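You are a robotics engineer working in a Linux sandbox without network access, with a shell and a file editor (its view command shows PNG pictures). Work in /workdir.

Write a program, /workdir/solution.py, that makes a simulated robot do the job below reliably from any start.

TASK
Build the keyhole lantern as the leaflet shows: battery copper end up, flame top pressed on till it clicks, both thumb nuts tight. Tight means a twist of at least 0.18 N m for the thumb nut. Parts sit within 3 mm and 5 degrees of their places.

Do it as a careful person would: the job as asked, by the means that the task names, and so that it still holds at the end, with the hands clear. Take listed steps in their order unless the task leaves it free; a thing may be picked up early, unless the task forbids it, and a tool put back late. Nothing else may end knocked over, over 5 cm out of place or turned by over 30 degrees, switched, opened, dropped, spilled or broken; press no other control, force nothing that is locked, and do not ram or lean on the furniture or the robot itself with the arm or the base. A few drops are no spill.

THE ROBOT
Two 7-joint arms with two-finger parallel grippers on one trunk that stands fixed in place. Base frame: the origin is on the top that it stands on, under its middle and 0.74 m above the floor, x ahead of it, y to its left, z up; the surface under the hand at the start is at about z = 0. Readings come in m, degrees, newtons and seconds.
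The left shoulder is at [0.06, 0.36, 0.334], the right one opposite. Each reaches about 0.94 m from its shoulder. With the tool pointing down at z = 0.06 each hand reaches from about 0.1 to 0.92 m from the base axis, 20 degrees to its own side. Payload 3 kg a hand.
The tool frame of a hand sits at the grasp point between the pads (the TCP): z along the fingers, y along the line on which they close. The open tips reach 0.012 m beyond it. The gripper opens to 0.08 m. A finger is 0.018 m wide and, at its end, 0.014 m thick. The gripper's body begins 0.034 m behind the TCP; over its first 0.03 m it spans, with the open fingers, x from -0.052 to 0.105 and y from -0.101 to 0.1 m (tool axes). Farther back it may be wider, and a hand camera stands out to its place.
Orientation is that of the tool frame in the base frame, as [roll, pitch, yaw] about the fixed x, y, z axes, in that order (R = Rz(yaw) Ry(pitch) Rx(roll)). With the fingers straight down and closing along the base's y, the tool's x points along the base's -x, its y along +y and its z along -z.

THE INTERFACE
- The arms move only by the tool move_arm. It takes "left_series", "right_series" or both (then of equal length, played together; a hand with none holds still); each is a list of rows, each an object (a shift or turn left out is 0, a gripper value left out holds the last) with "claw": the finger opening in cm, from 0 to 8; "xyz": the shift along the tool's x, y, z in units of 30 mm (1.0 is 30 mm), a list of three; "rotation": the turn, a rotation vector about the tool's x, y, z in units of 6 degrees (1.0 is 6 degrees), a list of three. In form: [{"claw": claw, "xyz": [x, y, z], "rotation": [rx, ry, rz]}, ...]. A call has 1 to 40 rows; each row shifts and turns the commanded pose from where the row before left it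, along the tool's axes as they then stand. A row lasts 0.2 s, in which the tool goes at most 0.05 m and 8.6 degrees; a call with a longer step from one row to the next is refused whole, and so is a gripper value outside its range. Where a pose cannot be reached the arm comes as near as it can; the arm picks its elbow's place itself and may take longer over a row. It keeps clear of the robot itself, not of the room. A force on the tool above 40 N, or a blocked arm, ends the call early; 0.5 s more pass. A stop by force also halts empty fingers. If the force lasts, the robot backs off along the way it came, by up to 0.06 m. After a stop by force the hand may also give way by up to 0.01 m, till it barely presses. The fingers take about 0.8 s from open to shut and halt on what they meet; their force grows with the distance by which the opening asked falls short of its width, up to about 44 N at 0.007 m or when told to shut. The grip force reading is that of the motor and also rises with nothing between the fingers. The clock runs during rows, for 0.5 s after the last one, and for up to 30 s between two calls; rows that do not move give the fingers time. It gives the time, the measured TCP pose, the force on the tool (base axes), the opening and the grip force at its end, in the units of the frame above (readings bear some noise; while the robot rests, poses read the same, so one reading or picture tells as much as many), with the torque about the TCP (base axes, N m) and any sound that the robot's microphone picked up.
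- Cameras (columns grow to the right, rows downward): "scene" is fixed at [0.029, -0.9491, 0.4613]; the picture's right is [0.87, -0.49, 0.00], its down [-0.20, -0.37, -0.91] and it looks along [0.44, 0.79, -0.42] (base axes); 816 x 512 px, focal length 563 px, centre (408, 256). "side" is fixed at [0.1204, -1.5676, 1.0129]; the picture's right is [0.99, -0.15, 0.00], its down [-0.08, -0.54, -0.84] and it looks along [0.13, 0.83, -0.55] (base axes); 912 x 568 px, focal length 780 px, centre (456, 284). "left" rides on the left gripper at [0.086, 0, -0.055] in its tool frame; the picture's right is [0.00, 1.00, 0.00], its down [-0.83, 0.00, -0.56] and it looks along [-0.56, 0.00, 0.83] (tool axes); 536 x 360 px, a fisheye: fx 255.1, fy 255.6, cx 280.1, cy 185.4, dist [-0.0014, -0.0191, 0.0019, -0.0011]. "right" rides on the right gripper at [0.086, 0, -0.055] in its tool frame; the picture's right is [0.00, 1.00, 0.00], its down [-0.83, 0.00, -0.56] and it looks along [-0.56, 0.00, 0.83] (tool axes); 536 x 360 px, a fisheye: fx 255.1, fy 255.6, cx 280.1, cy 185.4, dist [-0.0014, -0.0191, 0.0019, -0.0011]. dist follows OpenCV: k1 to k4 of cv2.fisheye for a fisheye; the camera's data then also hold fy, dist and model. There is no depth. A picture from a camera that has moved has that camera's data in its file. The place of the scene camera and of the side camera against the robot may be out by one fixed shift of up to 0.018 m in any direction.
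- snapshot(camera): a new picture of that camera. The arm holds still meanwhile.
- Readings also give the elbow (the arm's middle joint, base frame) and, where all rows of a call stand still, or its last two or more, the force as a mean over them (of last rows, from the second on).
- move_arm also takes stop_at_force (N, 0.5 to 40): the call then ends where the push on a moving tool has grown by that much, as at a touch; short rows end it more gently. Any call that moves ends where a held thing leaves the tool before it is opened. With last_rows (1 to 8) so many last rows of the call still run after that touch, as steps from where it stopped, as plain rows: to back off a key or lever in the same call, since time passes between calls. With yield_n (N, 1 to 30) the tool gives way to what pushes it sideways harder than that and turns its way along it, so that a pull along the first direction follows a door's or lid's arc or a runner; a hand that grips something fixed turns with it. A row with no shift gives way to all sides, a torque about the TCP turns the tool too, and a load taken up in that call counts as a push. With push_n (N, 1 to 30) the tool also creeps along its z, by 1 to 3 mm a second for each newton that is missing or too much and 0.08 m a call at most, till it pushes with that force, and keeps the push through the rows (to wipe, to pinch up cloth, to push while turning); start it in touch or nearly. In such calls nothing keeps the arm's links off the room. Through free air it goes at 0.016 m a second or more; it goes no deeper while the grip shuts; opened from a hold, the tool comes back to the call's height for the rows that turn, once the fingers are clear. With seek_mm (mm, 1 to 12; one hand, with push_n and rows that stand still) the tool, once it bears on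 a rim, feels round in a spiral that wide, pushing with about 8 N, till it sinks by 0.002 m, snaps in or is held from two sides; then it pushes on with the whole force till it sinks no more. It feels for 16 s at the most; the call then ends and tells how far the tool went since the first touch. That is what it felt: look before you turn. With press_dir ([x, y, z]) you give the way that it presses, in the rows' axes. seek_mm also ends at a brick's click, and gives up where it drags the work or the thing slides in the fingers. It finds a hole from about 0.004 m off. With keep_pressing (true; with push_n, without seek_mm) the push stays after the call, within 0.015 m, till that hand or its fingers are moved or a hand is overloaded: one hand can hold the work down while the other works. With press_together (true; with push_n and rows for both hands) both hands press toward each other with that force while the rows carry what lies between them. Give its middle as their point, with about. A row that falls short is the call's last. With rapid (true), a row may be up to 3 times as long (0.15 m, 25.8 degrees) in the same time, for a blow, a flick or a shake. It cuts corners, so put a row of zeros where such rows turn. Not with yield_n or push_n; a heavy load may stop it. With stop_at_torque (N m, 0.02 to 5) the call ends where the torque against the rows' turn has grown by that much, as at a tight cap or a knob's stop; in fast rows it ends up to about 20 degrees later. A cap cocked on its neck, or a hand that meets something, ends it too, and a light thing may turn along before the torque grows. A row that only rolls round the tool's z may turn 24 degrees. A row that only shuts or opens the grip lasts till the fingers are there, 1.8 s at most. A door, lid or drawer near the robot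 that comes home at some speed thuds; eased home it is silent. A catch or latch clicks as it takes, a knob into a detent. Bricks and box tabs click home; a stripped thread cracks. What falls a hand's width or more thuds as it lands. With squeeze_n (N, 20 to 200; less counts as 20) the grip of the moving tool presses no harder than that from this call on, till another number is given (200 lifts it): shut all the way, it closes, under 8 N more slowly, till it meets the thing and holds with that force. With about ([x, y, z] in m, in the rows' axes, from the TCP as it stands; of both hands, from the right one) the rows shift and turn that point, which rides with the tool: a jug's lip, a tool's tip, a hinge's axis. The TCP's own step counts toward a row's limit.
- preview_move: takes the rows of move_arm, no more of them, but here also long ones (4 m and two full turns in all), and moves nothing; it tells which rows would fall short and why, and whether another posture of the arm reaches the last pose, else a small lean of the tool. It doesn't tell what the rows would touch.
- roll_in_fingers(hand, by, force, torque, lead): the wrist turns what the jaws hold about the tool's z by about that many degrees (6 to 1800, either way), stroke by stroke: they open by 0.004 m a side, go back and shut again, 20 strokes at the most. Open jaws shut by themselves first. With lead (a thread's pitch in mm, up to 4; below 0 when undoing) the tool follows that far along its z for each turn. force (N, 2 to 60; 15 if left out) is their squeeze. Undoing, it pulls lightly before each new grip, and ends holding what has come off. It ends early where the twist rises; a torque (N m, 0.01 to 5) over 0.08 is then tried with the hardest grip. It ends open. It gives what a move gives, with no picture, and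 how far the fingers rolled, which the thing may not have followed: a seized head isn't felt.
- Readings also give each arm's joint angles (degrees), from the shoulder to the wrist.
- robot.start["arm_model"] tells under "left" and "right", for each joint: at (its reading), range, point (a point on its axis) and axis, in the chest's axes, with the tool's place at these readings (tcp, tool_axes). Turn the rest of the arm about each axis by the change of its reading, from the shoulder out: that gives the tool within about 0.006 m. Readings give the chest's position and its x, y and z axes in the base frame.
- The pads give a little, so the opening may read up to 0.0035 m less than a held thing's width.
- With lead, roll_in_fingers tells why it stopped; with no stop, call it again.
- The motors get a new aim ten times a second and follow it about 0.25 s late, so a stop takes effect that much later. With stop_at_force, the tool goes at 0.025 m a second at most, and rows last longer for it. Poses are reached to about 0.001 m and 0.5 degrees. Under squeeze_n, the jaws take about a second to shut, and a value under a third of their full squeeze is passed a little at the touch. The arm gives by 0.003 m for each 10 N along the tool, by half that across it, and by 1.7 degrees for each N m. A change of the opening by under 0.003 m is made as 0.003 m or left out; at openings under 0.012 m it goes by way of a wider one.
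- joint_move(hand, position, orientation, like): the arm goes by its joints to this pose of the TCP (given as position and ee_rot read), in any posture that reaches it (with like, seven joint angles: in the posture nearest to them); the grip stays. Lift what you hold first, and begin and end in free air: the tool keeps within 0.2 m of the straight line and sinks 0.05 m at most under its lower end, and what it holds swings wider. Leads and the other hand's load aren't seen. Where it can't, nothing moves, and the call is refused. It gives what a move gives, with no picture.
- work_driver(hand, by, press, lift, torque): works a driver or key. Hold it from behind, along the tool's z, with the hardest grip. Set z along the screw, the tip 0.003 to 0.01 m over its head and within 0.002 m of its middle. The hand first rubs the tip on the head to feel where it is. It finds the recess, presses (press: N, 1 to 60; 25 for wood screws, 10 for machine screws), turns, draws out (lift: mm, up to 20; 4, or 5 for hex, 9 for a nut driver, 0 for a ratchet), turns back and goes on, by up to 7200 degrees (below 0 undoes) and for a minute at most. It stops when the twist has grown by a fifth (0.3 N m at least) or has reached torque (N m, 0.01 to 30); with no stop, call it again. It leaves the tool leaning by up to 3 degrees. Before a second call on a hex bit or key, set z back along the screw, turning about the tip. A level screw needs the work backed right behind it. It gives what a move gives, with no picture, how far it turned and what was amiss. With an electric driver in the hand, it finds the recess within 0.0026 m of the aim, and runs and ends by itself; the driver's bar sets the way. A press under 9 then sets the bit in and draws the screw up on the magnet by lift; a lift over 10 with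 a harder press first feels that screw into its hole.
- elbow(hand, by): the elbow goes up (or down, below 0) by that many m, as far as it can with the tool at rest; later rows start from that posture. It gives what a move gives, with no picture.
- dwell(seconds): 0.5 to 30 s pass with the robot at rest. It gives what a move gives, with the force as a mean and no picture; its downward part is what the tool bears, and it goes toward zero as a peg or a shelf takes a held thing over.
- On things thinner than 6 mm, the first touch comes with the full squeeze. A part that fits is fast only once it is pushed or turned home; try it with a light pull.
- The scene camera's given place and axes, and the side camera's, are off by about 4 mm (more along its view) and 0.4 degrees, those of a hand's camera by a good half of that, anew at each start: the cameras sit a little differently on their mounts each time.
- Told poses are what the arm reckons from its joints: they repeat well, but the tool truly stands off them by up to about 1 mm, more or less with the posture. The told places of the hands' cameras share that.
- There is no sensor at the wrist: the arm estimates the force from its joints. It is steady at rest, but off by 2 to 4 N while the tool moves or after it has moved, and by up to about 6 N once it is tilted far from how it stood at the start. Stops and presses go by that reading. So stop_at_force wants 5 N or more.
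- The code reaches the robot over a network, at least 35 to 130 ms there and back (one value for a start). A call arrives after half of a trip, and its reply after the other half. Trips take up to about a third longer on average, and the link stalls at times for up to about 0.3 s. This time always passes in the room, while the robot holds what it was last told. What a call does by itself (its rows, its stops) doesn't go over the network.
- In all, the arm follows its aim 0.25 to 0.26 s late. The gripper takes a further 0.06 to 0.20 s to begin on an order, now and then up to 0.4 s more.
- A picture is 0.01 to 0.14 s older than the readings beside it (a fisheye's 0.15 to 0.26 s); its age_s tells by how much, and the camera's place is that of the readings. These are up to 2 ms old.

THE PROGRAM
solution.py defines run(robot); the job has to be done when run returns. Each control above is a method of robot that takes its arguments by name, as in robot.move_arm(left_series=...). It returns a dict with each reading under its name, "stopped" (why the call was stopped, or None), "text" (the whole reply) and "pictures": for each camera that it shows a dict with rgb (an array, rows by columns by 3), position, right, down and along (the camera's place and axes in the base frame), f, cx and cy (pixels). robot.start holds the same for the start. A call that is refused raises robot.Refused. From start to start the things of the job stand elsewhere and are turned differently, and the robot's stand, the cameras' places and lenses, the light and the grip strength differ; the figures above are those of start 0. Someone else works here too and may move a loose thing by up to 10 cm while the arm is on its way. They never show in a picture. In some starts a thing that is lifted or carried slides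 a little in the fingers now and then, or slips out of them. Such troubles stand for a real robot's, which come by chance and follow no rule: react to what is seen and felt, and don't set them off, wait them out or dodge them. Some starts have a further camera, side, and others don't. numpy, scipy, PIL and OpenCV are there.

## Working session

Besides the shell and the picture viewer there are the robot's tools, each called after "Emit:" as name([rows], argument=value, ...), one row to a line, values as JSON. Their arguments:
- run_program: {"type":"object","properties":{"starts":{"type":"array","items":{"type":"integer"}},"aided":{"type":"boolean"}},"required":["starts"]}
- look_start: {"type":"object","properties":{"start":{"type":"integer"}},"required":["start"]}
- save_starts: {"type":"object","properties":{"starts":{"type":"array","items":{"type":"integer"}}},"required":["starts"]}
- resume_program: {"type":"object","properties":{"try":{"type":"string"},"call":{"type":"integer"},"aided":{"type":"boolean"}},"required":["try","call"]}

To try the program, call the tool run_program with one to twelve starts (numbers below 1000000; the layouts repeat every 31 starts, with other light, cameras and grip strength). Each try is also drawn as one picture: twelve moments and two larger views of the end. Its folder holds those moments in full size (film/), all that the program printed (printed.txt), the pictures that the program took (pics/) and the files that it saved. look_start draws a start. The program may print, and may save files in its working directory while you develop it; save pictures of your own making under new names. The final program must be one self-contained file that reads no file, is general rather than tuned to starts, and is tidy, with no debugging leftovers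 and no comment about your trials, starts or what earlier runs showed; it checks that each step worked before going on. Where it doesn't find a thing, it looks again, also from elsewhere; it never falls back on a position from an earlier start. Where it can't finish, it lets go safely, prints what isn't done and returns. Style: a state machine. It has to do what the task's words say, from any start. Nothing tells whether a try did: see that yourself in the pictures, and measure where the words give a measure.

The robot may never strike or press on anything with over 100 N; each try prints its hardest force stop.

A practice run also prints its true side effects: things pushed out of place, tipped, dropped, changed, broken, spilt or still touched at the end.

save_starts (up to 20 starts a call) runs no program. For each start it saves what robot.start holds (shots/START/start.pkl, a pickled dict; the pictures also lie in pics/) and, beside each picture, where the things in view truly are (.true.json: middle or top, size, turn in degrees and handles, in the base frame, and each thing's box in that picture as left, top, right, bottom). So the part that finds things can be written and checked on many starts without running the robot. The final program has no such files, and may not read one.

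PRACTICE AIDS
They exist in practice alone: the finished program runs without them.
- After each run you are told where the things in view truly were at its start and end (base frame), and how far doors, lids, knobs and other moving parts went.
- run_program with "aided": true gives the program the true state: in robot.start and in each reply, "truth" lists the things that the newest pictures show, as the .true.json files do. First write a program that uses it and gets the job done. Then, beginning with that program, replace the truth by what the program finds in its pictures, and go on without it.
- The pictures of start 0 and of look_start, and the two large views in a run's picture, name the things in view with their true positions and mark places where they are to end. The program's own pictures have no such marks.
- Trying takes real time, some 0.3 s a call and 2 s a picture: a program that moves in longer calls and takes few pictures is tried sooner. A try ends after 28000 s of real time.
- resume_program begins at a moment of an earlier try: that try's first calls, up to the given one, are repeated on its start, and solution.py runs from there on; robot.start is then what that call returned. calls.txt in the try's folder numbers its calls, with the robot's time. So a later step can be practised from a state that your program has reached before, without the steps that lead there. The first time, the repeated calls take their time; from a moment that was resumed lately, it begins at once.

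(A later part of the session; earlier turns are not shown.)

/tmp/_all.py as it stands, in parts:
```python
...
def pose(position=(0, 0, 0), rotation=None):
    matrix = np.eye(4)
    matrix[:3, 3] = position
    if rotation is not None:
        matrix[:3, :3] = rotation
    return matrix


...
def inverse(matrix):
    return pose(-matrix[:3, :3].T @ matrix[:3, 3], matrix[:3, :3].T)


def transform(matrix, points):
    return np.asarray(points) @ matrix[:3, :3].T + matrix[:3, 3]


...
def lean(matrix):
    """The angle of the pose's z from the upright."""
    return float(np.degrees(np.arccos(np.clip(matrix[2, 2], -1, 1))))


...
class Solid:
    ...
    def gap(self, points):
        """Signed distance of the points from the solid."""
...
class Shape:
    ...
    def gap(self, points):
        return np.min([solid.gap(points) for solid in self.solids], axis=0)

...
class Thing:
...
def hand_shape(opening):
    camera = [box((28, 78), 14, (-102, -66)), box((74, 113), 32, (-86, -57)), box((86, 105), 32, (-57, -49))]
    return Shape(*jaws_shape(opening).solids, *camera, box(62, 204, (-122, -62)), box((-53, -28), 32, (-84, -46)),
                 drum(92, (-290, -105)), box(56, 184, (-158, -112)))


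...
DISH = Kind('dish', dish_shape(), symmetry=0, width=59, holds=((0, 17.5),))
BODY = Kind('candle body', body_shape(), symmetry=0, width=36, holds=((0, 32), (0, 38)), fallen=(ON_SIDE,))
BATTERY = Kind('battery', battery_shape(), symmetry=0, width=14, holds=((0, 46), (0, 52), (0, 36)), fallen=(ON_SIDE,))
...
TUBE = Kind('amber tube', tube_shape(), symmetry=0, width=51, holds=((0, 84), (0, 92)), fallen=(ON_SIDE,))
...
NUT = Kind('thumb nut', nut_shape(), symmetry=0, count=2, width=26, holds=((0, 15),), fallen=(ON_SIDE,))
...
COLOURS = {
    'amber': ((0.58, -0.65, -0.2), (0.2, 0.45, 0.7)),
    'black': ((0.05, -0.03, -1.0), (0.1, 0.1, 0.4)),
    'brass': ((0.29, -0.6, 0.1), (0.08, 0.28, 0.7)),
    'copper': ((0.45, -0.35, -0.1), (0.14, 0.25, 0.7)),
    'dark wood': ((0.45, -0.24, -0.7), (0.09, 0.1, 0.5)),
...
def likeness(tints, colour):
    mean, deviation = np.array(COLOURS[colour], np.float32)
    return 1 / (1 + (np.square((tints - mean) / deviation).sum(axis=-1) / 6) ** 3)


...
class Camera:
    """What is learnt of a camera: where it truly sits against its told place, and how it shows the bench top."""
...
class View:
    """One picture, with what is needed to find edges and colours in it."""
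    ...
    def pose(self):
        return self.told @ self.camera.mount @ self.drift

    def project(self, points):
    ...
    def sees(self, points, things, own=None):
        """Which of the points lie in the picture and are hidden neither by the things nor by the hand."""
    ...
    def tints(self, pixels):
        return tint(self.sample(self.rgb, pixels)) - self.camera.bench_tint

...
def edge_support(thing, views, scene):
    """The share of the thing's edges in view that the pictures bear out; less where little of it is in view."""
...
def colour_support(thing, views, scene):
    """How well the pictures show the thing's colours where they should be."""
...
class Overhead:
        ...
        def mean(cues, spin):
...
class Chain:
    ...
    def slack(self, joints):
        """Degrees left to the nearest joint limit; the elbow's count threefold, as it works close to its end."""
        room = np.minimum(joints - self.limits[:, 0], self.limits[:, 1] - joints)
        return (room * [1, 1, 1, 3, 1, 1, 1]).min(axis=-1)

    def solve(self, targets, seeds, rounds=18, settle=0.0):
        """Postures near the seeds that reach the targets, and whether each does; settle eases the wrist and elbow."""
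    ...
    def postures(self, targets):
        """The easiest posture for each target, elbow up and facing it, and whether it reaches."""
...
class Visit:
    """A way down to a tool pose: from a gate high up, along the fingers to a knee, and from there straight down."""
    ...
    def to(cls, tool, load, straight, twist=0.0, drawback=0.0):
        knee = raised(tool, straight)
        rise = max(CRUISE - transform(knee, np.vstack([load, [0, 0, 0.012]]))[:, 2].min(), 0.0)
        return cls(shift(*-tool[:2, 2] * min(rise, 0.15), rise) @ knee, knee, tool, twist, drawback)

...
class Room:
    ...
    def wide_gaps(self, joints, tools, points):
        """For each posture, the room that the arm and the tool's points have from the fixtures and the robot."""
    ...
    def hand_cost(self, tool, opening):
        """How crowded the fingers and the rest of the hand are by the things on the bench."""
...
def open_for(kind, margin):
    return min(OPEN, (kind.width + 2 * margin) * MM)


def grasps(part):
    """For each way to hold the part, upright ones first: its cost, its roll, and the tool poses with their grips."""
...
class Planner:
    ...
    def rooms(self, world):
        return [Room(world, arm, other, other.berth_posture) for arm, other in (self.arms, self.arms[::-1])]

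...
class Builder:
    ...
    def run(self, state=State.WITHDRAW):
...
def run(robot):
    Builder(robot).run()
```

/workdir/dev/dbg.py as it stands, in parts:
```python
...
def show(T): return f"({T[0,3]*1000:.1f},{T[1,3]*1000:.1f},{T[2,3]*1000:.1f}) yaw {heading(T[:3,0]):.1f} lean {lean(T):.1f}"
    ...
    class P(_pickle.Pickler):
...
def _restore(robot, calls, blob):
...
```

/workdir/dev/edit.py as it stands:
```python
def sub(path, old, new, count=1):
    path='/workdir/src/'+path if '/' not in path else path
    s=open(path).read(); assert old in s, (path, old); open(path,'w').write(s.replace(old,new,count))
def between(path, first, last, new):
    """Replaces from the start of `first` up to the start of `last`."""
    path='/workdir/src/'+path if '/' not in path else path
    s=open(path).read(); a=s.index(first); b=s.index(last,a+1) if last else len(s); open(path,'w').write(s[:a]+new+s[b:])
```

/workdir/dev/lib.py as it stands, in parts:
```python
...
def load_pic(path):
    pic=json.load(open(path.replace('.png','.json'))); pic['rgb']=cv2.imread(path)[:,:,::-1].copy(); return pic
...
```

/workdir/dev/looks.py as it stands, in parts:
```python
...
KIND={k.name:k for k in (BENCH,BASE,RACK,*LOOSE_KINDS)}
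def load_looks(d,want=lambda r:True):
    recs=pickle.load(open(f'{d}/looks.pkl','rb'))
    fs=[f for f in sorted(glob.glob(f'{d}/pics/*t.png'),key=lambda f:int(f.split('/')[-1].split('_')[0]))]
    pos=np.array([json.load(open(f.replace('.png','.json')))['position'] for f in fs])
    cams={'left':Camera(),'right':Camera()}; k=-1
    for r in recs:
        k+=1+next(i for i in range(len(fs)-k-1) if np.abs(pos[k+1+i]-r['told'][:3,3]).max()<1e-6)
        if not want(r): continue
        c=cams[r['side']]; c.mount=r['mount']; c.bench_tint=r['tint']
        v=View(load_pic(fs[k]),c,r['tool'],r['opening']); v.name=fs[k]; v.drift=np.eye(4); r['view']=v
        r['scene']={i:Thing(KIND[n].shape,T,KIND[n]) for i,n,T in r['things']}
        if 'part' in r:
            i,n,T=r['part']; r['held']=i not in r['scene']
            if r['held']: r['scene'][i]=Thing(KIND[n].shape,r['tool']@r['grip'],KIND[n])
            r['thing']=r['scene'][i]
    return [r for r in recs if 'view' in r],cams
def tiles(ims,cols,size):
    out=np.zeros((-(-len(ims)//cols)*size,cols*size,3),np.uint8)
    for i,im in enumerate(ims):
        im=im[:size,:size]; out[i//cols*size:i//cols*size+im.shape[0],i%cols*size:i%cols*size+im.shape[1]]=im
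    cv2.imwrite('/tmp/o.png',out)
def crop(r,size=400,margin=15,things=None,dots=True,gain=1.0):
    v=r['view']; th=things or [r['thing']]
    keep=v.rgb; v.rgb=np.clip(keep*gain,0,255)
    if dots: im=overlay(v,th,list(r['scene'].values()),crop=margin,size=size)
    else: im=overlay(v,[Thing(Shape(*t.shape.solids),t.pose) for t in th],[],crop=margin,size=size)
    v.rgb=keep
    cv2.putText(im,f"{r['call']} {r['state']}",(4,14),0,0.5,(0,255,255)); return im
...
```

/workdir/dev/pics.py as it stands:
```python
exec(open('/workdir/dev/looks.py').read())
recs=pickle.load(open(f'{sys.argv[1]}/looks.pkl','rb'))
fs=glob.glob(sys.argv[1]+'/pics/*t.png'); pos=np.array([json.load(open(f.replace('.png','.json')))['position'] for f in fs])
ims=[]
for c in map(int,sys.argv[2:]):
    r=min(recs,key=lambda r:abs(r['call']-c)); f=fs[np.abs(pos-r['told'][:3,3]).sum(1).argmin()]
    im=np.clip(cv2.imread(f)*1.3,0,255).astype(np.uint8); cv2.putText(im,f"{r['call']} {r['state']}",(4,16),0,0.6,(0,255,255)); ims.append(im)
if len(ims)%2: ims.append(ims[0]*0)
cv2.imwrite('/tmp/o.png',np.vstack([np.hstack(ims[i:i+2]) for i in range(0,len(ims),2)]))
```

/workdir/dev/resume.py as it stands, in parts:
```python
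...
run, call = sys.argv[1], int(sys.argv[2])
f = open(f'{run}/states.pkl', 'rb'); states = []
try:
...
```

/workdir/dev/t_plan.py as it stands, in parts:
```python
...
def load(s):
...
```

```bash
cd /workdir && cat > dev/st.py <<'E'
"""Restores a Builder from a run's states.pkl, offline."""
exec(open('/workdir/dev/looks.py').read())
_keep=dbg
exec(open('/workdir/dev/dbg.py').read())
dbg=_keep
class R: pass
def states(run):
    f=open(f'{run}/states.pkl','rb'); out=[]
    try:
        while True: out.append(pickle.load(f))
    except EOFError: return out
def restore(run,call=None,state='CHOOSE'):
    n,t,st,blob=next(s for s in states(run) if (call is None or s[0]>=call) and (state is None or s[2]==state))
    r=R(); r.start=pickle.load(open(f'/workdir/shots/{int(run.split("start")[-1])%31}/start.pkl','rb'))
    return _restore(r,n,blob)
def gap_parts(self,joints,tools,points):
    links, balls, radii = self.chain.ball_links, self.chain.balls(joints), self.chain.ball_radii
    moving, trunk = (links >= 3) & (links < 7), links <= 2
    centres = np.concatenate([balls[:, moving], points @ tools[:, :3, :3].transpose(0, 2, 1) + tools[:, None, :3, 3]], axis=1)
    sizes = np.concatenate([radii[moving], np.zeros(len(points))])
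    outer = np.concatenate([links[moving] == 6, np.ones(len(points), bool)])
    g=[(f.gap(centres.reshape(-1,3)).reshape(len(tools),-1)-sizes).min(1) for f in self.fixtures[:3]]
    others, other_radii = self.other_balls
    g.append(((np.linalg.norm(centres[:, :, None] - others, axis=-1) - other_radii).min(axis=-1)-sizes).min(1))
    own = np.linalg.norm(centres[:, outer, None] - balls[:, None, trunk], axis=-1) - radii[trunk]
    g.append((own.min(-1)-sizes[outer]).min(1))
    return np.array(g).T*1000
def explain(b,part):
  for room in b.planner.rooms(b.world):
    for awk,roll,options in grasps(part):
        tool,grip=options[0]; load_=transform(grip,part.kind.shape.hull); op=open_for(part.kind,6)
        visits=[Visit.to(o,load_,max(0.06,tool[2,3]+0.03)) for o,_ in options]
        joints,reached=room.chain.postures(np.array([v.gate for v in visits])); G=[];S=[]
        for tools in np.array([v.stages for v in visits]).swapaxes(0,1):
            joints,there=room.chain.solve(tools,joints,rounds=7); reached&=there
            G.append(gap_parts(room,joints,tools,hand_shape(op).hull)); S.append(room.chain.slack(joints))
        A=np.array(G); G=np.min(G,0); S=np.min(S,0)
        H=np.array([room.hand_cost(v.tool,op) for v in visits])
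        if (reached&(H<100)).any():
            i=np.argmax(np.where(reached&(H<100),np.minimum(G.min(1),2*S),-1e9)); print(room.arm.side,round(180-lean(tool)),G[i].round(),'stages',A[:,i].min(1).round(),'slack',S[i].round(),'hand',H[i].round(1),show(visits[i].tool))
E
cat > /tmp/c.py <<'E'
exec(open('dev/st.py').read())
b=restore('runs/036_start12'); explain(b,[t for t in b.world.loose if t.kind is DISH][0])
print('cleared'); b.world.loose=[t for t in b.world.loose if t.kind not in (BODY,BATTERY,NUT,TUBE)]; explain(b,[t for t in b.world.loose if t.kind is DISH][0])
E
python3 /tmp/c.py
```

```text
left 0 [-65. -71.  81.  31. 269.] stages [-51. -71. -69.] slack 5.0 hand 0.3 (12.5,-110.7,17.5) yaw -120.0 lean 180.0
left 8 [-44. -48.  55.  10. 280.] stages [ -7. -48. -48.] slack 53.0 hand 0.3 (12.5,-110.7,18.6) yaw 150.0 lean 172.5
left 7 [-45. -48.  55.  10. 280.] stages [ -7. -48. -48.] slack 53.0 hand 0.3 (12.5,-110.7,18.6) yaw -30.0 lean 172.5
left 15 [-24. -18.  35.  -2. 292.] stages [ -2. -24. -24.] slack 60.0 hand 0.3 (12.5,-110.7,19.4) yaw 150.0 lean 165.0
left 15 [-24. -18.  35.  -2. 292.] stages [ -2. -24. -24.] slack 60.0 hand 0.3 (12.5,-110.7,19.4) yaw -30.0 lean 165.0
left 23 [ -5.  10.  19.  -3. 305.] stages [-3. -5. -4.] slack 68.0 hand 0.3 (12.5,-110.7,20.0) yaw 150.0 lean 157.5
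left 22 [ -5.  10.  19.  -3. 305.] stages [-3. -5. -4.] slack 63.0 hand 0.3 (12.5,-110.7,20.0) yaw -30.0 lean 157.5
left 30 [ -7.   5.  39.  16. 303.] stages [16. -7. -2.] slack 70.0 hand 0.5 (12.5,-110.7,20.4) yaw 165.0 lean 150.0
left 30 [ -2.  30.   8. -11. 317.] stages [-11.   7.  -2.] slack 60.0 hand 0.5 (12.5,-110.7,20.4) yaw -30.0 lean 150.0
left 38 [ -7.   9.  39.  17. 313.] stages [17. -7. -1.] slack 67.0 hand 1.9 (12.5,-110.7,20.5) yaw 165.0 lean 142.5
left 45 [-19. -29.  77. 114. 207.] stages [ 52. -29. -19.] slack 59.0 hand 0.8 (12.5,-110.7,20.3) yaw -150.0 lean 135.0
left 53 [-47. -57.  88. 162. 298.] stages [-11. -47. -57.] slack 34.0 hand 1.0 (12.5,-110.7,19.9) yaw -15.0 lean 127.5
right 15 [-15. -16.  71. 144. 111.] stages [ -7.  -8. -16.] slack 6.0 hand 0.4 (12.5,-110.7,19.4) yaw -75.0 lean 165.0
right 15 [-20. -26.  77. 140. 108.] stages [-26. -12. -11.] slack 5.0 hand 1.7 (12.5,-110.7,19.4) yaw 75.0 lean 165.0
right 23 [-13. -23.  21. 235. 102.] stages [-20. -23. -21.] slack 3.0 hand 0.3 (12.5,-110.7,20.0) yaw -0.0 lean 157.5
right 22 [-13. -24.  98. 119. 128.] stages [-17. -24. -22.] slack 15.0 hand 2.9 (12.5,-110.7,20.0) yaw 60.0 lean 157.5
right 30 [-14. -21.   8. 238. 102.] stages [  8. -21. -15.] slack 4.0 hand 0.3 (12.5,-110.7,20.4) yaw 15.0 lean 150.0
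right 30 [-22. -26.  84. 210. 147.] stages [-26. -20. -24.] slack 6.0 hand 0.5 (12.5,-110.7,20.4) yaw 150.0 lean 150.0
right 38 [  3.   2.  -7. 243.  79.] stages [47. -7.  3.] slack 2.0 hand 0.3 (12.5,-110.7,20.5) yaw 30.0 lean 142.5
right 45 [  6.   7.  -1. 257.  85.] stages [53. -1.  8.] slack 6.0 hand 0.4 (12.5,-110.7,20.3) yaw 30.0 lean 135.0
right 53 [  3.  13.   8. 276.  90.] stages [58.  5.  3.] slack 12.0 hand 1.0 (12.5,-110.7,19.9) yaw 30.0 lean 127.5
cleared
left 0 [-65. -71.  81.  31. 269.] stages [-51. -71. -69.] slack 5.0 hand 0.3 (12.5,-110.7,17.5) yaw -120.0 lean 180.0
left 8 [-44. -48.  55.  10. 280.] stages [ -7. -48. -48.] slack 53.0 hand 0.3 (12.5,-110.7,18.6) yaw 150.0 lean 172.5
left 7 [-45. -48.  55.  10. 280.] stages [ -7. -48. -48.] slack 53.0 hand 0.3 (12.5,-110.7,18.6) yaw -30.0 lean 172.5
left 15 [-24. -18.  35.  -2. 292.] stages [ -2. -24. -24.] slack 60.0 hand 0.3 (12.5,-110.7,19.4) yaw 150.0 lean 165.0
left 15 [-24. -18.  35.  -2. 292.] stages [ -2. -24. -24.] slack 60.0 hand 0.3 (12.5,-110.7,19.4) yaw -30.0 lean 165.0
left 23 [ -5.  10.  19.  -3. 305.] stages [-3. -5. -4.] slack 68.0 hand 0.3 (12.5,-110.7,20.0) yaw 150.0 lean 157.5
left 22 [ -5.  10.  19.  -3. 305.] stages [-3. -5. -4.] slack 63.0 hand 0.3 (12.5,-110.7,20.0) yaw -30.0 lean 157.5
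left 30 [ -7.   5.  39.  16. 303.] stages [16. -7. -2.] slack 70.0 hand 0.3 (12.5,-110.7,20.4) yaw 165.0 lean 150.0
left 30 [ -7.   5.  39.  16. 303.] stages [16. -7. -2.] slack 63.0 hand 0.5 (12.5,-110.7,20.4) yaw -15.0 lean 150.0
left 38 [ -7.   9.  39.  17. 313.] stages [17. -7. -1.] slack 67.0 hand 0.3 (12.5,-110.7,20.5) yaw 165.0 lean 142.5
left 45 [ -2.  15.  39.  19. 320.] stages [19. -2.  2.] slack 65.0 hand 0.4 (12.5,-110.7,20.3) yaw 165.0 lean 135.0
left 53 [  3.  20.  39.  17. 329.] stages [17.  3.  6.] slack 61.0 hand 1.0 (12.5,-110.7,19.9) yaw 165.0 lean 127.5
right 15 [-15. -16.  71. 144. 111.] stages [ -7.  -8. -16.] slack 6.0 hand 0.3 (12.5,-110.7,19.4) yaw -75.0 lean 165.0
right 15 [-20. -26.  77. 140. 108.] stages [-26. -12. -11.] slack 5.0 hand 0.3 (12.5,-110.7,19.4) yaw 75.0 lean 165.0
right 23 [-13. -23.  21. 235. 102.] stages [-20. -23. -21.] slack 3.0 hand 0.3 (12.5,-110.7,20.0) yaw -0.0 lean 157.5
right 22 [-13. -24.  98. 119. 128.] stages [-17. -24. -22.] slack 15.0 hand 0.3 (12.5,-110.7,20.0) yaw 60.0 lean 157.5
right 30 [-14. -21.   8. 238. 102.] stages [  8. -21. -15.] slack 4.0 hand 0.3 (12.5,-110.7,20.4) yaw 15.0 lean 150.0
right 30 [-22. -26.  84. 210. 147.] stages [-26. -20. -24.] slack 6.0 hand 0.5 (12.5,-110.7,20.4) yaw 150.0 lean 150.0
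right 38 [  3.   2.  -7. 243.  79.] stages [47. -7.  3.] slack 2.0 hand 0.3 (12.5,-110.7,20.5) yaw 30.0 lean 142.5
right 45 [  6.   7.  -1. 257.  85.] stages [53. -1.  8.] slack 6.0 hand 0.4 (12.5,-110.7,20.3) yaw 30.0 lean 135.0
right 53 [  3.  13.   8. 276.  90.] stages [58.  5.  3.] slack 12.0 hand 1.0 (12.5,-110.7,19.9) yaw 30.0 lean 127.5
```

```bash
cd /workdir && ls shots/12/pics/*.png; python3 dev/pics.py runs/036_start12 18 38; python3 - <<'E'
import cv2,numpy as np
a=cv2.imread('/tmp/o.png'); b=cv2.imread('/workdir/shots/12/pics/000_scene.png'); b=cv2.resize(b,(a.shape[1],int(b.shape[0]*a.shape[1]/b.shape[1]))); cv2.imwrite('/tmp/o.png',np.vstack([a,b[:500]]))
E
```

```text
shots/12/pics/000_left.png
shots/12/pics/000_right.png
shots/12/pics/000_scene.png
shots/12/pics/000_side.png
```

View /tmp/o.png

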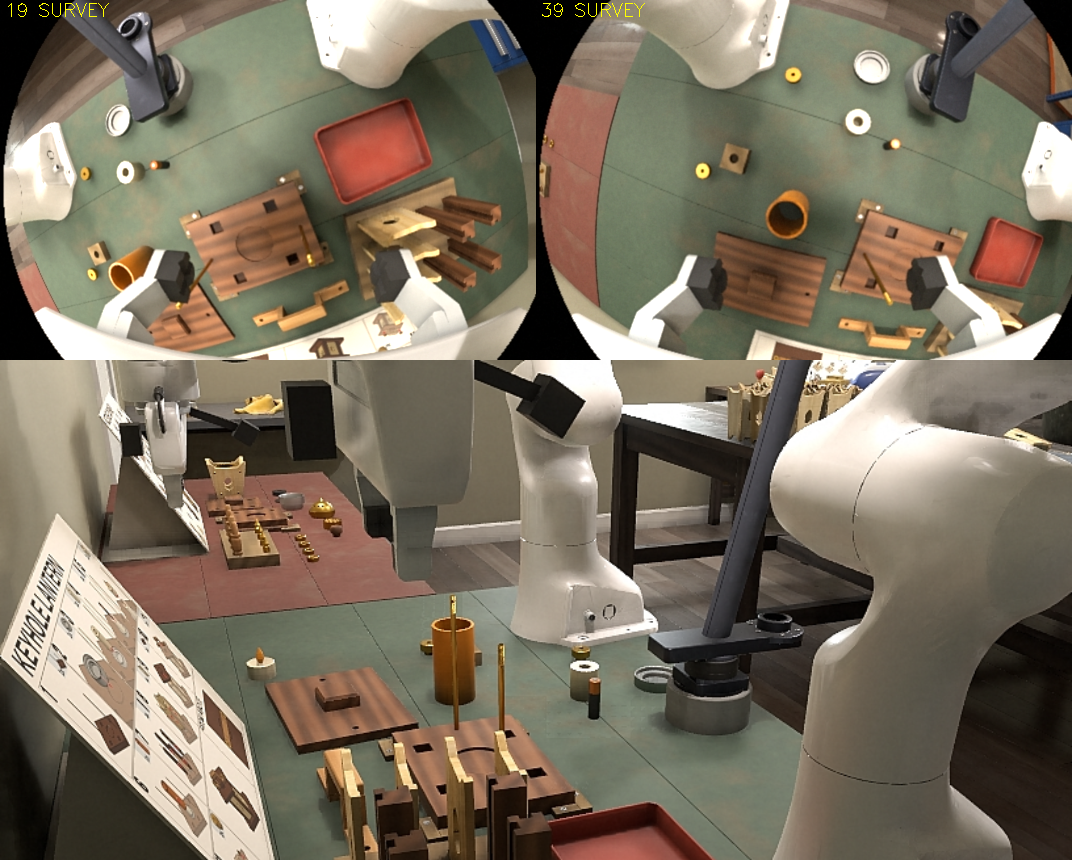

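```bash
cd /workdir && cat > /tmp/c.py <<'E'
exec(open('dev/st.py').read())
b=restore('runs/036_start12',state='APPROACH'); recs=pickle.load(open('runs/036_start12/looks.pkl','rb'))
room=b.planner.rooms(b.world)[1]; start=recs[9]['joints']; end=b.plan.pick.posture; print(start,end,show(b.plan.pick.gate))
J=np.linspace(start,end,12); T=room.chain.tools(J); pts=hand_shape(0.08).hull
print(np.c_[gap_parts(room,J,T,pts),room.wide_gaps(J,T,pts)*1000,[room.tree.query(transform(t,pts))[0].min()*1000 for t in T],T[:,:3,3]*1000].round())
print(room.chain.limits)
E
python3 /tmp/c.py
```

```text
[ 52.7   2.5   3.  116.8 -24.5  80.1 -45.8] [148.97124496 -31.23771327  10.41262339 164.58859141 -34.71524914  83.79147684 -37.81959799] (-90.5,-170.2,259.9) yaw 30.0 lean 127.5
[[ 237.  226.  285.  172.  349.  172.  135.  403.    4.  320.]
 [ 173.  173.  248.  117.  327.  117.  129.  331.   31.  318.]
 [ 104.  108.  200.   39.  303.   39.  132.  260.   45.  314.]
 [  47.   41.  157.   -4.  279.   -4.  143.  192.   47.  310.]
 [  15.  -28.  129.   21.  254.  -28.  185.  128.   37.  306.]
 [  -7.  -51.  137.   87.  230.  -51.  234.   72.   19.  301.]
 [ -20.  -81.  175.  131.  205.  -81.  255.   23.   -7.  295.]
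 [ -17.  -22.  156.  187.  181.  -22.  260.  -16.  -38.  289.]
 [ -17.  -28.  130.  244.  156.  -28.  254.  -47.  -72.  282.]
 [ -14.    8.  105.  297.  133.  -14.  251.  -69. -106.  275.]
 [  26.   54.   81.  346.  111.   26.  249.  -83. -140.  268.]
 [  68.   96.   58.  382.   90.   58.  248.  -91. -170.  260.]]
[[-164.  164.]
 [ -99.   99.]
 [-164.  164.]
 [   6.  174.]
 [-164.  164.]
 [ -33.  179.]
 [-209.  119.]]
```

```bash
cd /workdir && cat > dev/odd.py <<'E'
"""Prints the unusual lines of runs' logs."""
import sys,re
for d in sys.argv[1:]:
    goal=''; out=[]
    for l in open(d+'/log.txt'):
        l=re.sub(r' +',' ',l.strip()).replace('[ ','['); w=l.split('] ',1)[-1].split()
        if not w: continue
        f=[float(x) for x in re.findall(r'-?\d+\.?\d*',l.split('] ',1)[-1])]
        if w[0]=='plan': goal=' '.join(w[1:w.index(next(x for x in w if x in('left','right')))])
        odd=(w[0]=='held' and (f[0]<0.4 or (f[1]>f[0] and max(map(abs,f[2:]))>1.2)) or w[0] in('else','TROUBLE','barred','tamped','RETRY','leaning','refused')
             or w[0]=='checked' and (len(f)<7 or f[6]<0.5 or max(map(abs,f[:3]))>1.6) or w[0]=='located' and (f[6]<0.45 or max(map(abs,f[:3]))>3) or 'thud' in l or 'crack' in l or 'limit' in l
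             or w[0]=='drift' and max(map(abs,f[:3]))>2.0 or w[0]=='plan' and f[-1]>12)
        if odd: out.append(f'{goal}: {l[:int(__import__("os").environ.get("W",110))]}')
    print('==',d); print('\n'.join(out[:int(__import__("os").environ.get("N",16))]))
E
python3 dev/odd.py runs/036_start{0,1,5,6,9,11,17}
```

```text
== runs/036_start0
battery: [74 129s] else 0.54 0.54 [0.31 -0.37 0.15 -0.24 0.06 -0. ]
dish: [111 189s] leaning 0.48 0.48 (360.0,479.7,0.6) yaw 15.0 lean 0.8
dish: [115 193s] leaning 0.42 0.43 (359.9,479.8,0.7) yaw 15.0 lean 0.4
dish: [115 193s] located [0.04 0.16 -0.14 0. -0. -0. ] 0.42
dish: [124 206s] held 0.39 0.50 [0.03 -0.9 0. ]
battery: [174 276s] leaning 0.51 0.51 (500.0,380.1,0.3) yaw 15.0 lean 0.2
battery: [178 280s] leaning 0.47 0.48 (499.8,380.3,0.8) yaw 15.0 lean 0.5
flame top: [225 344s] else 0.54 0.63 [0.66 1.25 -0.22 -0.02 -0.81 0. ]
panel 2: [441 630s] held 0.24 0.69 [-0.02 -3.78 -0. ]
== runs/036_start1
battery: [198 327s] else 0.44 0.44 [-0.02 0.61 -0.01 -0.31 -0.07 -0. ]
battery: [198 327s] checked [-0.04 0.76 -0.04 -0.1 -0.01 -0. ] 0.44
flame top: [221 367s] held 0.39 0.51 [0.01 1.06 -0. ]
thumb nut 1: [592 904s] barred
thumb nut: [697 1087s] plan thumb nut left (79.1,-48.4,17.7) yaw -60.0 lean 150.0 25.0
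thumb nut: [714 1120s] said: move_arm heard: thud
thumb nut: [714 1120s] TROUBLE stopped in row 9 (left hand): the held thing left the tool; the commanded pose is now the 
thumb nut: [769 1200s] TROUBLE stopped in row 5 (left hand): the held thing left the tool; the commanded pose is now the 
thumb nut: [817 1274s] leaning 0.36 0.39 (116.9,-124.0,0.1) yaw -15.0 lean 4.0
thumb nut: [817 1274s] located [1.4 0.45 -0.03 -0. 0. -0. ] 0.36
thumb nut: [821 1279s] leaning 0.3 0.32 (117.9,-123.1,-0.1) yaw -15.0 lean 2.0
thumb nut: [821 1279s] located [0.13 -0.07 0.05 -0. -0. 0. ] 0.3
thumb nut: [823 1281s] TROUBLE the fingers did not close on the thumb nut
thumb nut: [860 1328s] leaning 0.5 0.44 (113.8,-123.7,-0.4) yaw -15.0 lean 6.2
thumb nut: [871 1354s] leaning 0.41 0.4 (111.9,-124.9,0.2) yaw -15.0 lean 1.8
thumb nut: [871 1354s] located [1.23 0.35 -0.02 0. 0. 0. ] 0.41
== runs/036_start5
dish: [80 133s] leaning 0.53 0.53 (360.2,-519.9,0.0) yaw 105.0 lean 0.7
dish: [99 158s] else 0.47 0.48 [0.82 -0.41 0.28 -0.21 -0.93 0. ]
dish: [99 158s] checked [0.47 -0.38 0.46 -0.06 -0.21 0. ] 0.47
battery: [160 246s] else 0.43 0.44 [0.1 -0.46 -0.04 0.05 0.23 -0. ]
battery: [160 246s] checked [0.17 -0.44 0.06 0.05 0.04 0. ] 0.43
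flame top: [178 272s] held 0.35 0.36 [0. 0.41 -0. ]
flame top: [184 279s] RETRY flame top
flame top: [194 293s] else 0.52 0.63 [0.65 -0.15 -0.13 -0.02 -0.09 -0. ]
post 1: [259 395s] leaning 0.53 0.54 (433.9,296.8,11.8) yaw -96.0 lean 0.3
post 1: [263 400s] leaning 0.55 0.56 (433.8,296.9,11.5) yaw -95.8 lean 0.2
post 2: [318 481s] leaning 0.5 0.5 (441.8,355.8,12.0) yaw -97.6 lean 0.5
post 2: [322 485s] leaning 0.53 0.53 (441.6,355.7,12.5) yaw -96.8 lean 0.3
post 3: [368 550s] else 0.41 0.41 [0.41 -0.39 0.08 -0.05 -0.09 0.24]
post 3: [368 550s] checked [0.31 -0.26 0.09 0. -0.05 0.09] 0.41
roof: [541 805s] else 0.53 0.54 [1.32 0.03 0.53 -0.21 1.14 -0.06]
thumb nut: [655 1005s] leaning 0.3 0.36 (275.5,-153.9,-0.5) yaw 90.1 lean 2.3
== runs/036_start6
dish: [54 92s] leaning 0.36 0.36 (161.4,69.1,0.7) yaw -135.0 lean 0.1
dish: [54 92s] located [-0.14 -0.1 0.39 -0. 0. 0.01] 0.36
post 1: [221 323s] leaning 0.46 0.46 (391.7,370.6,12.5) yaw -95.2 lean 0.1
post 1: [225 327s] leaning 0.48 0.49 (391.8,370.7,12.8) yaw -95.2 lean 0.1
post 2: [275 401s] else 0.48 0.49 [0.34 -0.15 0.1 -0.08 -0.17 0.61]
post 2: [275 401s] checked [0.16 -0.02 0.14 -0.04 -0.06 0.31] 0.48
thumb nut: [459 668s] leaning 0.5 0.55 (245.1,-127.5,-0.5) yaw 90.0 lean 2.1
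thumb nut 1: [619 916s] else 0.53 0.56 [-0.56 -0.29 -0.25 -0.27 3.53 0.02]
thumb nut 2: [680 1005s] TROUBLE the thumb nut 2 has left its rod
thumb nut 2: [716 1052s] TROUBLE no way found to bring the thumb nut 2
thumb nut 2: [754 1109s] TROUBLE no way found to bring the thumb nut 2
thumb nut 2: [791 1162s] leaning 0.48 0.53 (246.1,94.2,12.9) yaw 0.6 lean 96.3
thumb nut 2: [791 1162s] TROUBLE no way found to bring the thumb nut 2
thumb nut 2: [827 1216s] leaning 0.47 0.5 (246.0,99.1,12.9) yaw 1.8 lean 92.5
thumb nut 2: [827 1216s] TROUBLE no way found to bring the thumb nut 2
thumb nut 2: [865 1274s] leaning 0.5 0.51 (247.3,88.8,12.8) yaw -173.8 lean 89.8
== runs/036_start9
dish: [51 89s] leaning 0.54 0.55 (99.8,150.0,-0.2) yaw -0.0 lean 0.7
dish: [70 114s] else 0.52 0.53 [0.39 -0.18 0.53 -0.35 -0.52 0. ]
handle: [223 363s] plan handle right (496.1,159.8,48.7) yaw 85.9 lean 164.1 12.1
handle: [236 396s] leaning 0.53 0.54 (496.5,159.4,0.1) yaw -94.1 lean 0.2
panel 1: [359 563s] held 0.39 0.57 [-0.01 0.65 0. ]
panel 3: [415 642s] held 0.39 0.52 [-0. 1.23 -0. ]
thumb nut 1: [523 810s] leaning 0.55 0.61 (319.6,-320.6,-0.5) yaw 90.0 lean 3.8
thumb nut 1: [527 815s] leaning 0.54 0.56 (319.6,-320.0,-0.1) yaw 90.0 lean 2.0
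thumb nut: [599 953s] leaning 0.27 0.28 (278.7,26.0,-0.5) yaw 90.0 lean 1.8
thumb nut: [599 953s] located [2.13 0. -0.14 0. 0. -0. ] 0.27
thumb nut: [603 957s] leaning 0.38 0.39 (278.5,25.9,-0.1) yaw 90.0 lean 1.2
thumb nut: [603 957s] located [-0.53 -0.02 0.56 -0. 0. 0. ] 0.38
thumb nut 1: [732 1204s] else 0.35 0.41 [-0.37 0.2 -0.24 0.18 3.68 -0.02]
thumb nut 1: [732 1204s] checked [0.45 0.02 0.01 -0.01 0.04 -0. ] 0.35
== runs/036_start11
dish: [47 82s] leaning 0.01 0.01 (184.5,135.0,-0.1) yaw -15.0 lean 2.3
dish: [47 82s] located [-0.17 0.52 0.02 -0. 0. 0. ] 0.01
dish: [47 82s] TROUBLE the dish is not where it was
dish: [87 137s] leaning 0.5 0.52 (526.4,286.0,11.0) yaw -103.8 lean 0.4
dish: [87 137s] leaning 0.02 0.02 (181.0,136.0,0.2) yaw -15.0 lean 6.1
dish: [104 171s] held 0.2 0.63 [-0. -3.74 0. ]
battery: [175 279s] else 0.45 0.47 [-1.69 -0.13 -0.22 0.12 3.05 -0.01]
battery: [175 279s] checked [0.44 -0.18 0.18 0.02 0.07 0. ] 0.45
flame top: [236 374s] checked [0.84 -1.66 0.13 0.08 -0.01 0. ] 0.62
post 1: [273 432s] leaning 0.53 0.54 (448.2,302.4,11.7) yaw -101.2 lean 0.3
post 1: [277 437s] leaning 0.49 0.5 (447.7,302.7,11.9) yaw -101.7 lean 0.5
handle: [318 507s] held 0.52 0.63 [0.09 1.79 -0. ]
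post 4: [392 605s] leaning 0.45 0.46 (527.1,287.2,12.2) yaw -102.4 lean 0.5
post 4: [396 610s] leaning 0.47 0.48 (527.0,288.0,11.9) yaw -102.0 lean 0.8
panel 3: [492 749s] held 0.3 0.65 [-0.01 -6.34 0. ]
thumb nut 2: [684 1059s] held 0.16 0.58 [0. -2.25 0. ]
== runs/036_start17
dish: [47 83s] leaning 0.49 0.49 (465.9,-348.8,0.1) yaw -0.0 lean 0.6
dish: [51 87s] leaning 0.5 0.5 (466.0,-348.6,0.2) yaw 0.0 lean 0.2
battery: [154 234s] else 0.48 0.48 [-0. 0.63 0.01 -0.18 -0.29 0. ]
battery: [154 234s] checked [-0.15 0.68 -0.07 -0.08 -0.04 0. ] 0.48
flame top: [178 272s] RETRY flame top
post 3: [325 501s] leaning 0.53 0.53 (339.2,298.8,12.3) yaw -82.2 lean 0.4
post 4: [374 570s] else 0.4 0.39 [0.01 -0.24 -0.31 -0.13 -0.03 -0.02]
post 4: [374 570s] checked [0.01 -0.07 -0.34 -0.05 -0.03 -0.02] 0.4
thumb nut 1: [557 838s] leaning 0.2 0.24 (177.0,52.7,-0.1) yaw -0.0 lean 4.6
thumb nut 1: [557 838s] located [0.44 0.79 -0.15 0. 0. -0. ] 0.2
thumb nut 1: [557 838s] TROUBLE the thumb nut is not where it was
thumb nut 1: [602 906s] leaning 0.16 0.19 (178.7,52.3,-0.8) yaw -0.1 lean 2.2
thumb nut 1: [602 906s] located [1.37 1.34 -0.15 -0. 0. -0. ] 0.16
thumb nut 1: [602 906s] TROUBLE the thumb nut is not where it was
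thumb nut 1: [647 973s] leaning 0.14 0.17 (178.5,52.3,-0.9) yaw -0.1 lean 2.2
thumb nut 1: [647 973s] located [1.07 1.03 -0.06 -0. 0. -0. ] 0.14
```

```bash
cd /workdir && cat >> dev/looks.py <<'E'
def each_look(d,want=lambda r:True):
    recs=pickle.load(open(f'{d}/looks.pkl','rb'))
    fs=[f for f in sorted(glob.glob(f'{d}/pics/*t.png'),key=lambda f:int(f.split('/')[-1].split('_')[0]))]
    pos=np.array([json.load(open(f.replace('.png','.json')))['position'] for f in fs]); k=-1
    for r in recs:
        k+=1+next(i for i in range(len(fs)-k-1) if np.abs(pos[k+1+i]-r['told'][:3,3]).max()<1e-6)
        if not want(r): continue
        r=dict(r); c=Camera(); c.mount=r['mount']; c.bench_tint=r['tint']
        v=View(load_pic(fs[k]),c,r['tool'],r['opening']); v.name=fs[k]; told=v.pose; v.drift=r['drift']; r['view']=v
        r['scene']={i:Thing(KIND[n].shape,T,KIND[n]) for i,n,T in r['things']}
        if 'part' in r:
            i,n,T=r['part']; r['held']=i not in r['scene'] and r['state']!='CHECK'
            if i not in r['scene']: r['scene'][i]=Thing(KIND[n].shape,v.pose@inverse(told)@r['tool']@r['grip'] if r['held'] else T,KIND[n])
            r['thing']=r['scene'][i]
        yield r
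E
cat > /tmp/col.py <<'E'
exec(open('/workdir/dev/looks.py').read())
out=[]
for d in sys.argv[2:]:
    for r in each_look(d,lambda r:r['state'] in('APPROACH','GRASP','CHECK')):
        v,t=r['view'],r['thing']; sc=list(r['scene'].values()); e=edge_support(t,[v],sc)
        local,names=t.shape.paint; P=transform(t.pose,local); m=v.sees(P,[t]+[o for o in sc if o is not t],own=t)
        out.append(dict(run=d,call=r['call'],state=r['state'],kind=t.kind.name,e=e,c=colour_support(t,[v],sc),names=names[m],tints=v.tints(v.project(P[m])) if m.any() else np.zeros((0,3))))
pickle.dump(out,open(sys.argv[1],'wb'))
E
(python3 /tmp/col.py /tmp/c1.pkl runs/036_start{0,1,5,6} &); python3 /tmp/col.py /tmp/c2.pkl runs/036_start{9,11,17} runs/033_start{3,7}; sleep 5
cat > /tmp/col2.py <<'E'
exec(open('/workdir/dev/looks.py').read())
D=pickle.load(open('/tmp/c1.pkl','rb'))+pickle.load(open('/tmp/c2.pkl','rb'))
for k in KIND:
    S=[d for d in D if d['kind']==k and d['e']>0.3]
    if not S: continue
    cs=[np.mean([likeness(d['tints'][d['names']==n],n).mean() for n in set(d['names'])]) for d in S]
    print(k,len(S),'edge',np.percentile([d['e'] for d in S],[0,5,50]).round(2),'col',np.percentile(cs,[0,5,20,50]).round(2))
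for n in COLOURS:
    T=[d['tints'][d['names']==n] for d in D if d['e']>0.45 and (d['names']==n).sum()>2]
    if T: M=np.array([np.median(t,0) for t in T]); print(n,COLOURS[n],*np.percentile(M,[1,50,99],axis=0).round(2).T,np.corrcoef(M.T)[[0,0,1],[1,2,2]].round(1))
E
python3 /tmp/col2.py
```

```text
roof 27 edge [0.53 0.54 0.71] col [0.68 0.76 0.78 0.86]
handle 54 edge [0.64 0.7  0.82] col [0.41 0.63 0.74 0.83]
amber tube 30 edge [0.72 0.73 0.82] col [0.73 0.76 0.8  0.86]
post 108 edge [0.41 0.48 0.66] col [0.33 0.5  0.71 0.89]
panel 108 edge [0.33 0.6  0.77] col [0.68 0.75 0.87 0.96]
dish 33 edge [0.47 0.52 0.65] col [0.2  0.5  0.62 0.73]
candle body 33 edge [0.64 0.68 0.76] col [0.67 0.69 0.72 0.86]
flame top 33 edge [0.46 0.53 0.77] col [0.74 0.82 0.87 0.9 ]
thumb nut 128 edge [0.31 0.36 0.71] col [0.03 0.18 0.58 0.68]
battery 36 edge [0.64 0.65 0.76] col [0.36 0.41 0.52 0.65]
amber ((0.58, -0.65, -0.2), (0.2, 0.45, 0.7)) [0.51 0.57 0.63] [-1.1  -0.86 -0.64] [-0.71 -0.39  0.16] [ 0.2 -0.5 -0.4]
black ((0.05, -0.03, -1.0), (0.1, 0.1, 0.4)) [-0.07 -0.01  0.29] [-0.22 -0.03  0.12] [-1.87 -1.36 -0.62] [-0.4  0.5  0.3]
brass ((0.29, -0.6, 0.1), (0.08, 0.28, 0.7)) [0.3  0.39 0.5 ] [-1.29 -0.9  -0.44] [-1.58 -0.31  0.57] [-0.8 -0.8  0.5]
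copper ((0.45, -0.35, -0.1), (0.14, 0.25, 0.7)) [0.43 0.55 0.64] [-0.73 -0.51 -0.33] [-1.28 -0.84 -0.42] [-0.4  0.4  0.4]
dark wood ((0.45, -0.24, -0.7), (0.09, 0.1, 0.5)) [0.44 0.49 0.57] [-0.37 -0.27 -0.2 ] [-1.64 -1.12 -0.64] [-0.4 -0.4  0.7]
pale wood ((0.28, -0.24, 0.1), (0.055, 0.1, 0.6)) [0.24 0.26 0.3 ] [-0.3  -0.23 -0.19] [-0.5  -0.06  0.37] [-0.6 -0.5  0.8]
red wood ((0.41, -0.1, -0.15), (0.08, 0.07, 0.45)) [0.39 0.43 0.45] [-0.19 -0.14 -0.12] [-0.77 -0.43 -0.21] [-0.4  0.1  0.1]
steel ((0.12, 0.12, 0.45), (0.045, 0.065, 0.6)) [0.1  0.12 0.17] [-0.01  0.06  0.14] [-0.64 -0.22  0.67] [-0.3 -0.1  0.9]
tan wood ((0.35, -0.23, 0.1), (0.065, 0.08, 0.5)) [0.36 0.39 0.44] [-0.34 -0.28 -0.25] [-0.58 -0.15  0.28] [-0.8 -0.4  0.6]
wax ((0.16, -0.04, 0.3), (0.05, 0.07, 0.6)) [0.13 0.17 0.23] [-0.15 -0.06 -0.01] [-0.45  0.05  0.44] [-0.4 -0.1  0.7]
```

```bash
cd /workdir && python3 - <<'E'
exec(open('dev/edit.py').read())
between('30_vision.py',"    'black':","}\n",'''    'black': ((0.04, -0.03, -1.15), (0.12, 0.11, 0.5)),
    'brass': ((0.35, -0.76, -0.1), (0.105, 0.36, 0.85)),
    'copper': ((0.49, -0.42, -0.35), (0.14, 0.25, 0.8)),
    'dark wood': ((0.47, -0.25, -0.85), (0.09, 0.1, 0.6)),
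    'grey wood': ((0.28, -0.15, -0.2), (0.05, 0.07, 0.55)),
    'pale wood': ((0.28, -0.24, 0.1), (0.055, 0.1, 0.6)),
    'red': ((0.71, 0.0, -0.3), (0.15, 0.08, 0.5)),
    'red wood': ((0.41, -0.11, -0.2), (0.08, 0.07, 0.5)),
    'steel': ((0.12, 0.1, 0.3), (0.05, 0.075, 0.7)),
    'tan wood': ((0.37, -0.25, 0.0), (0.07, 0.085, 0.55)),
    'wax': ((0.16, -0.05, 0.25), (0.055, 0.075, 0.65)),
''')
E
python3 /tmp/col2.py | head -10
cat > /tmp/b.py <<'E'
exec(open('/workdir/dev/looks.py').read())
ims=[]
for s in (0,1,5,6,9,11):
    rs=[r for r in each_look(f'runs/036_start{s}',lambda r:'part' in r and r['part'][1]=='thumb nut' and r['state'] in('GRASP','ALIGN') and r['call']<830)]
    g=[r for r in rs if r['state']=='GRASP']; a=[r for r in rs if r['state']=='ALIGN']
    for r in (g[-2:] if s!=1 else g[-3:])+a[-1:]*(s!=1)+a[:1]:
        im=crop(r,250,8,gain=1.5); cv2.putText(im,f"s{s} {edge_support(r['thing'],[r['view']],[]):.2f}",(4,30),0,0.5,(0,255,255)); ims.append(im)
tiles(ims,6,250)
E
python3 /tmp/b.py
```

```text
roof 27 edge [0.53 0.54 0.71] col [0.75 0.8  0.82 0.89]
handle 54 edge [0.64 0.7  0.82] col [0.53 0.72 0.85 0.92]
amber tube 30 edge [0.72 0.73 0.82] col [0.73 0.76 0.8  0.86]
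post 108 edge [0.41 0.48 0.66] col [0.44 0.63 0.82 0.94]
panel 108 edge [0.33 0.6  0.77] col [0.68 0.75 0.87 0.96]
dish 33 edge [0.47 0.52 0.65] col [0.39 0.71 0.76 0.81]
candle body 33 edge [0.64 0.68 0.76] col [0.76 0.77 0.8  0.9 ]
flame top 33 edge [0.46 0.53 0.77] col [0.79 0.86 0.9  0.92]
thumb nut 128 edge [0.31 0.36 0.71] col [0.2  0.54 0.75 0.88]
battery 36 edge [0.64 0.65 0.76] col [0.42 0.49 0.68 0.77]
```

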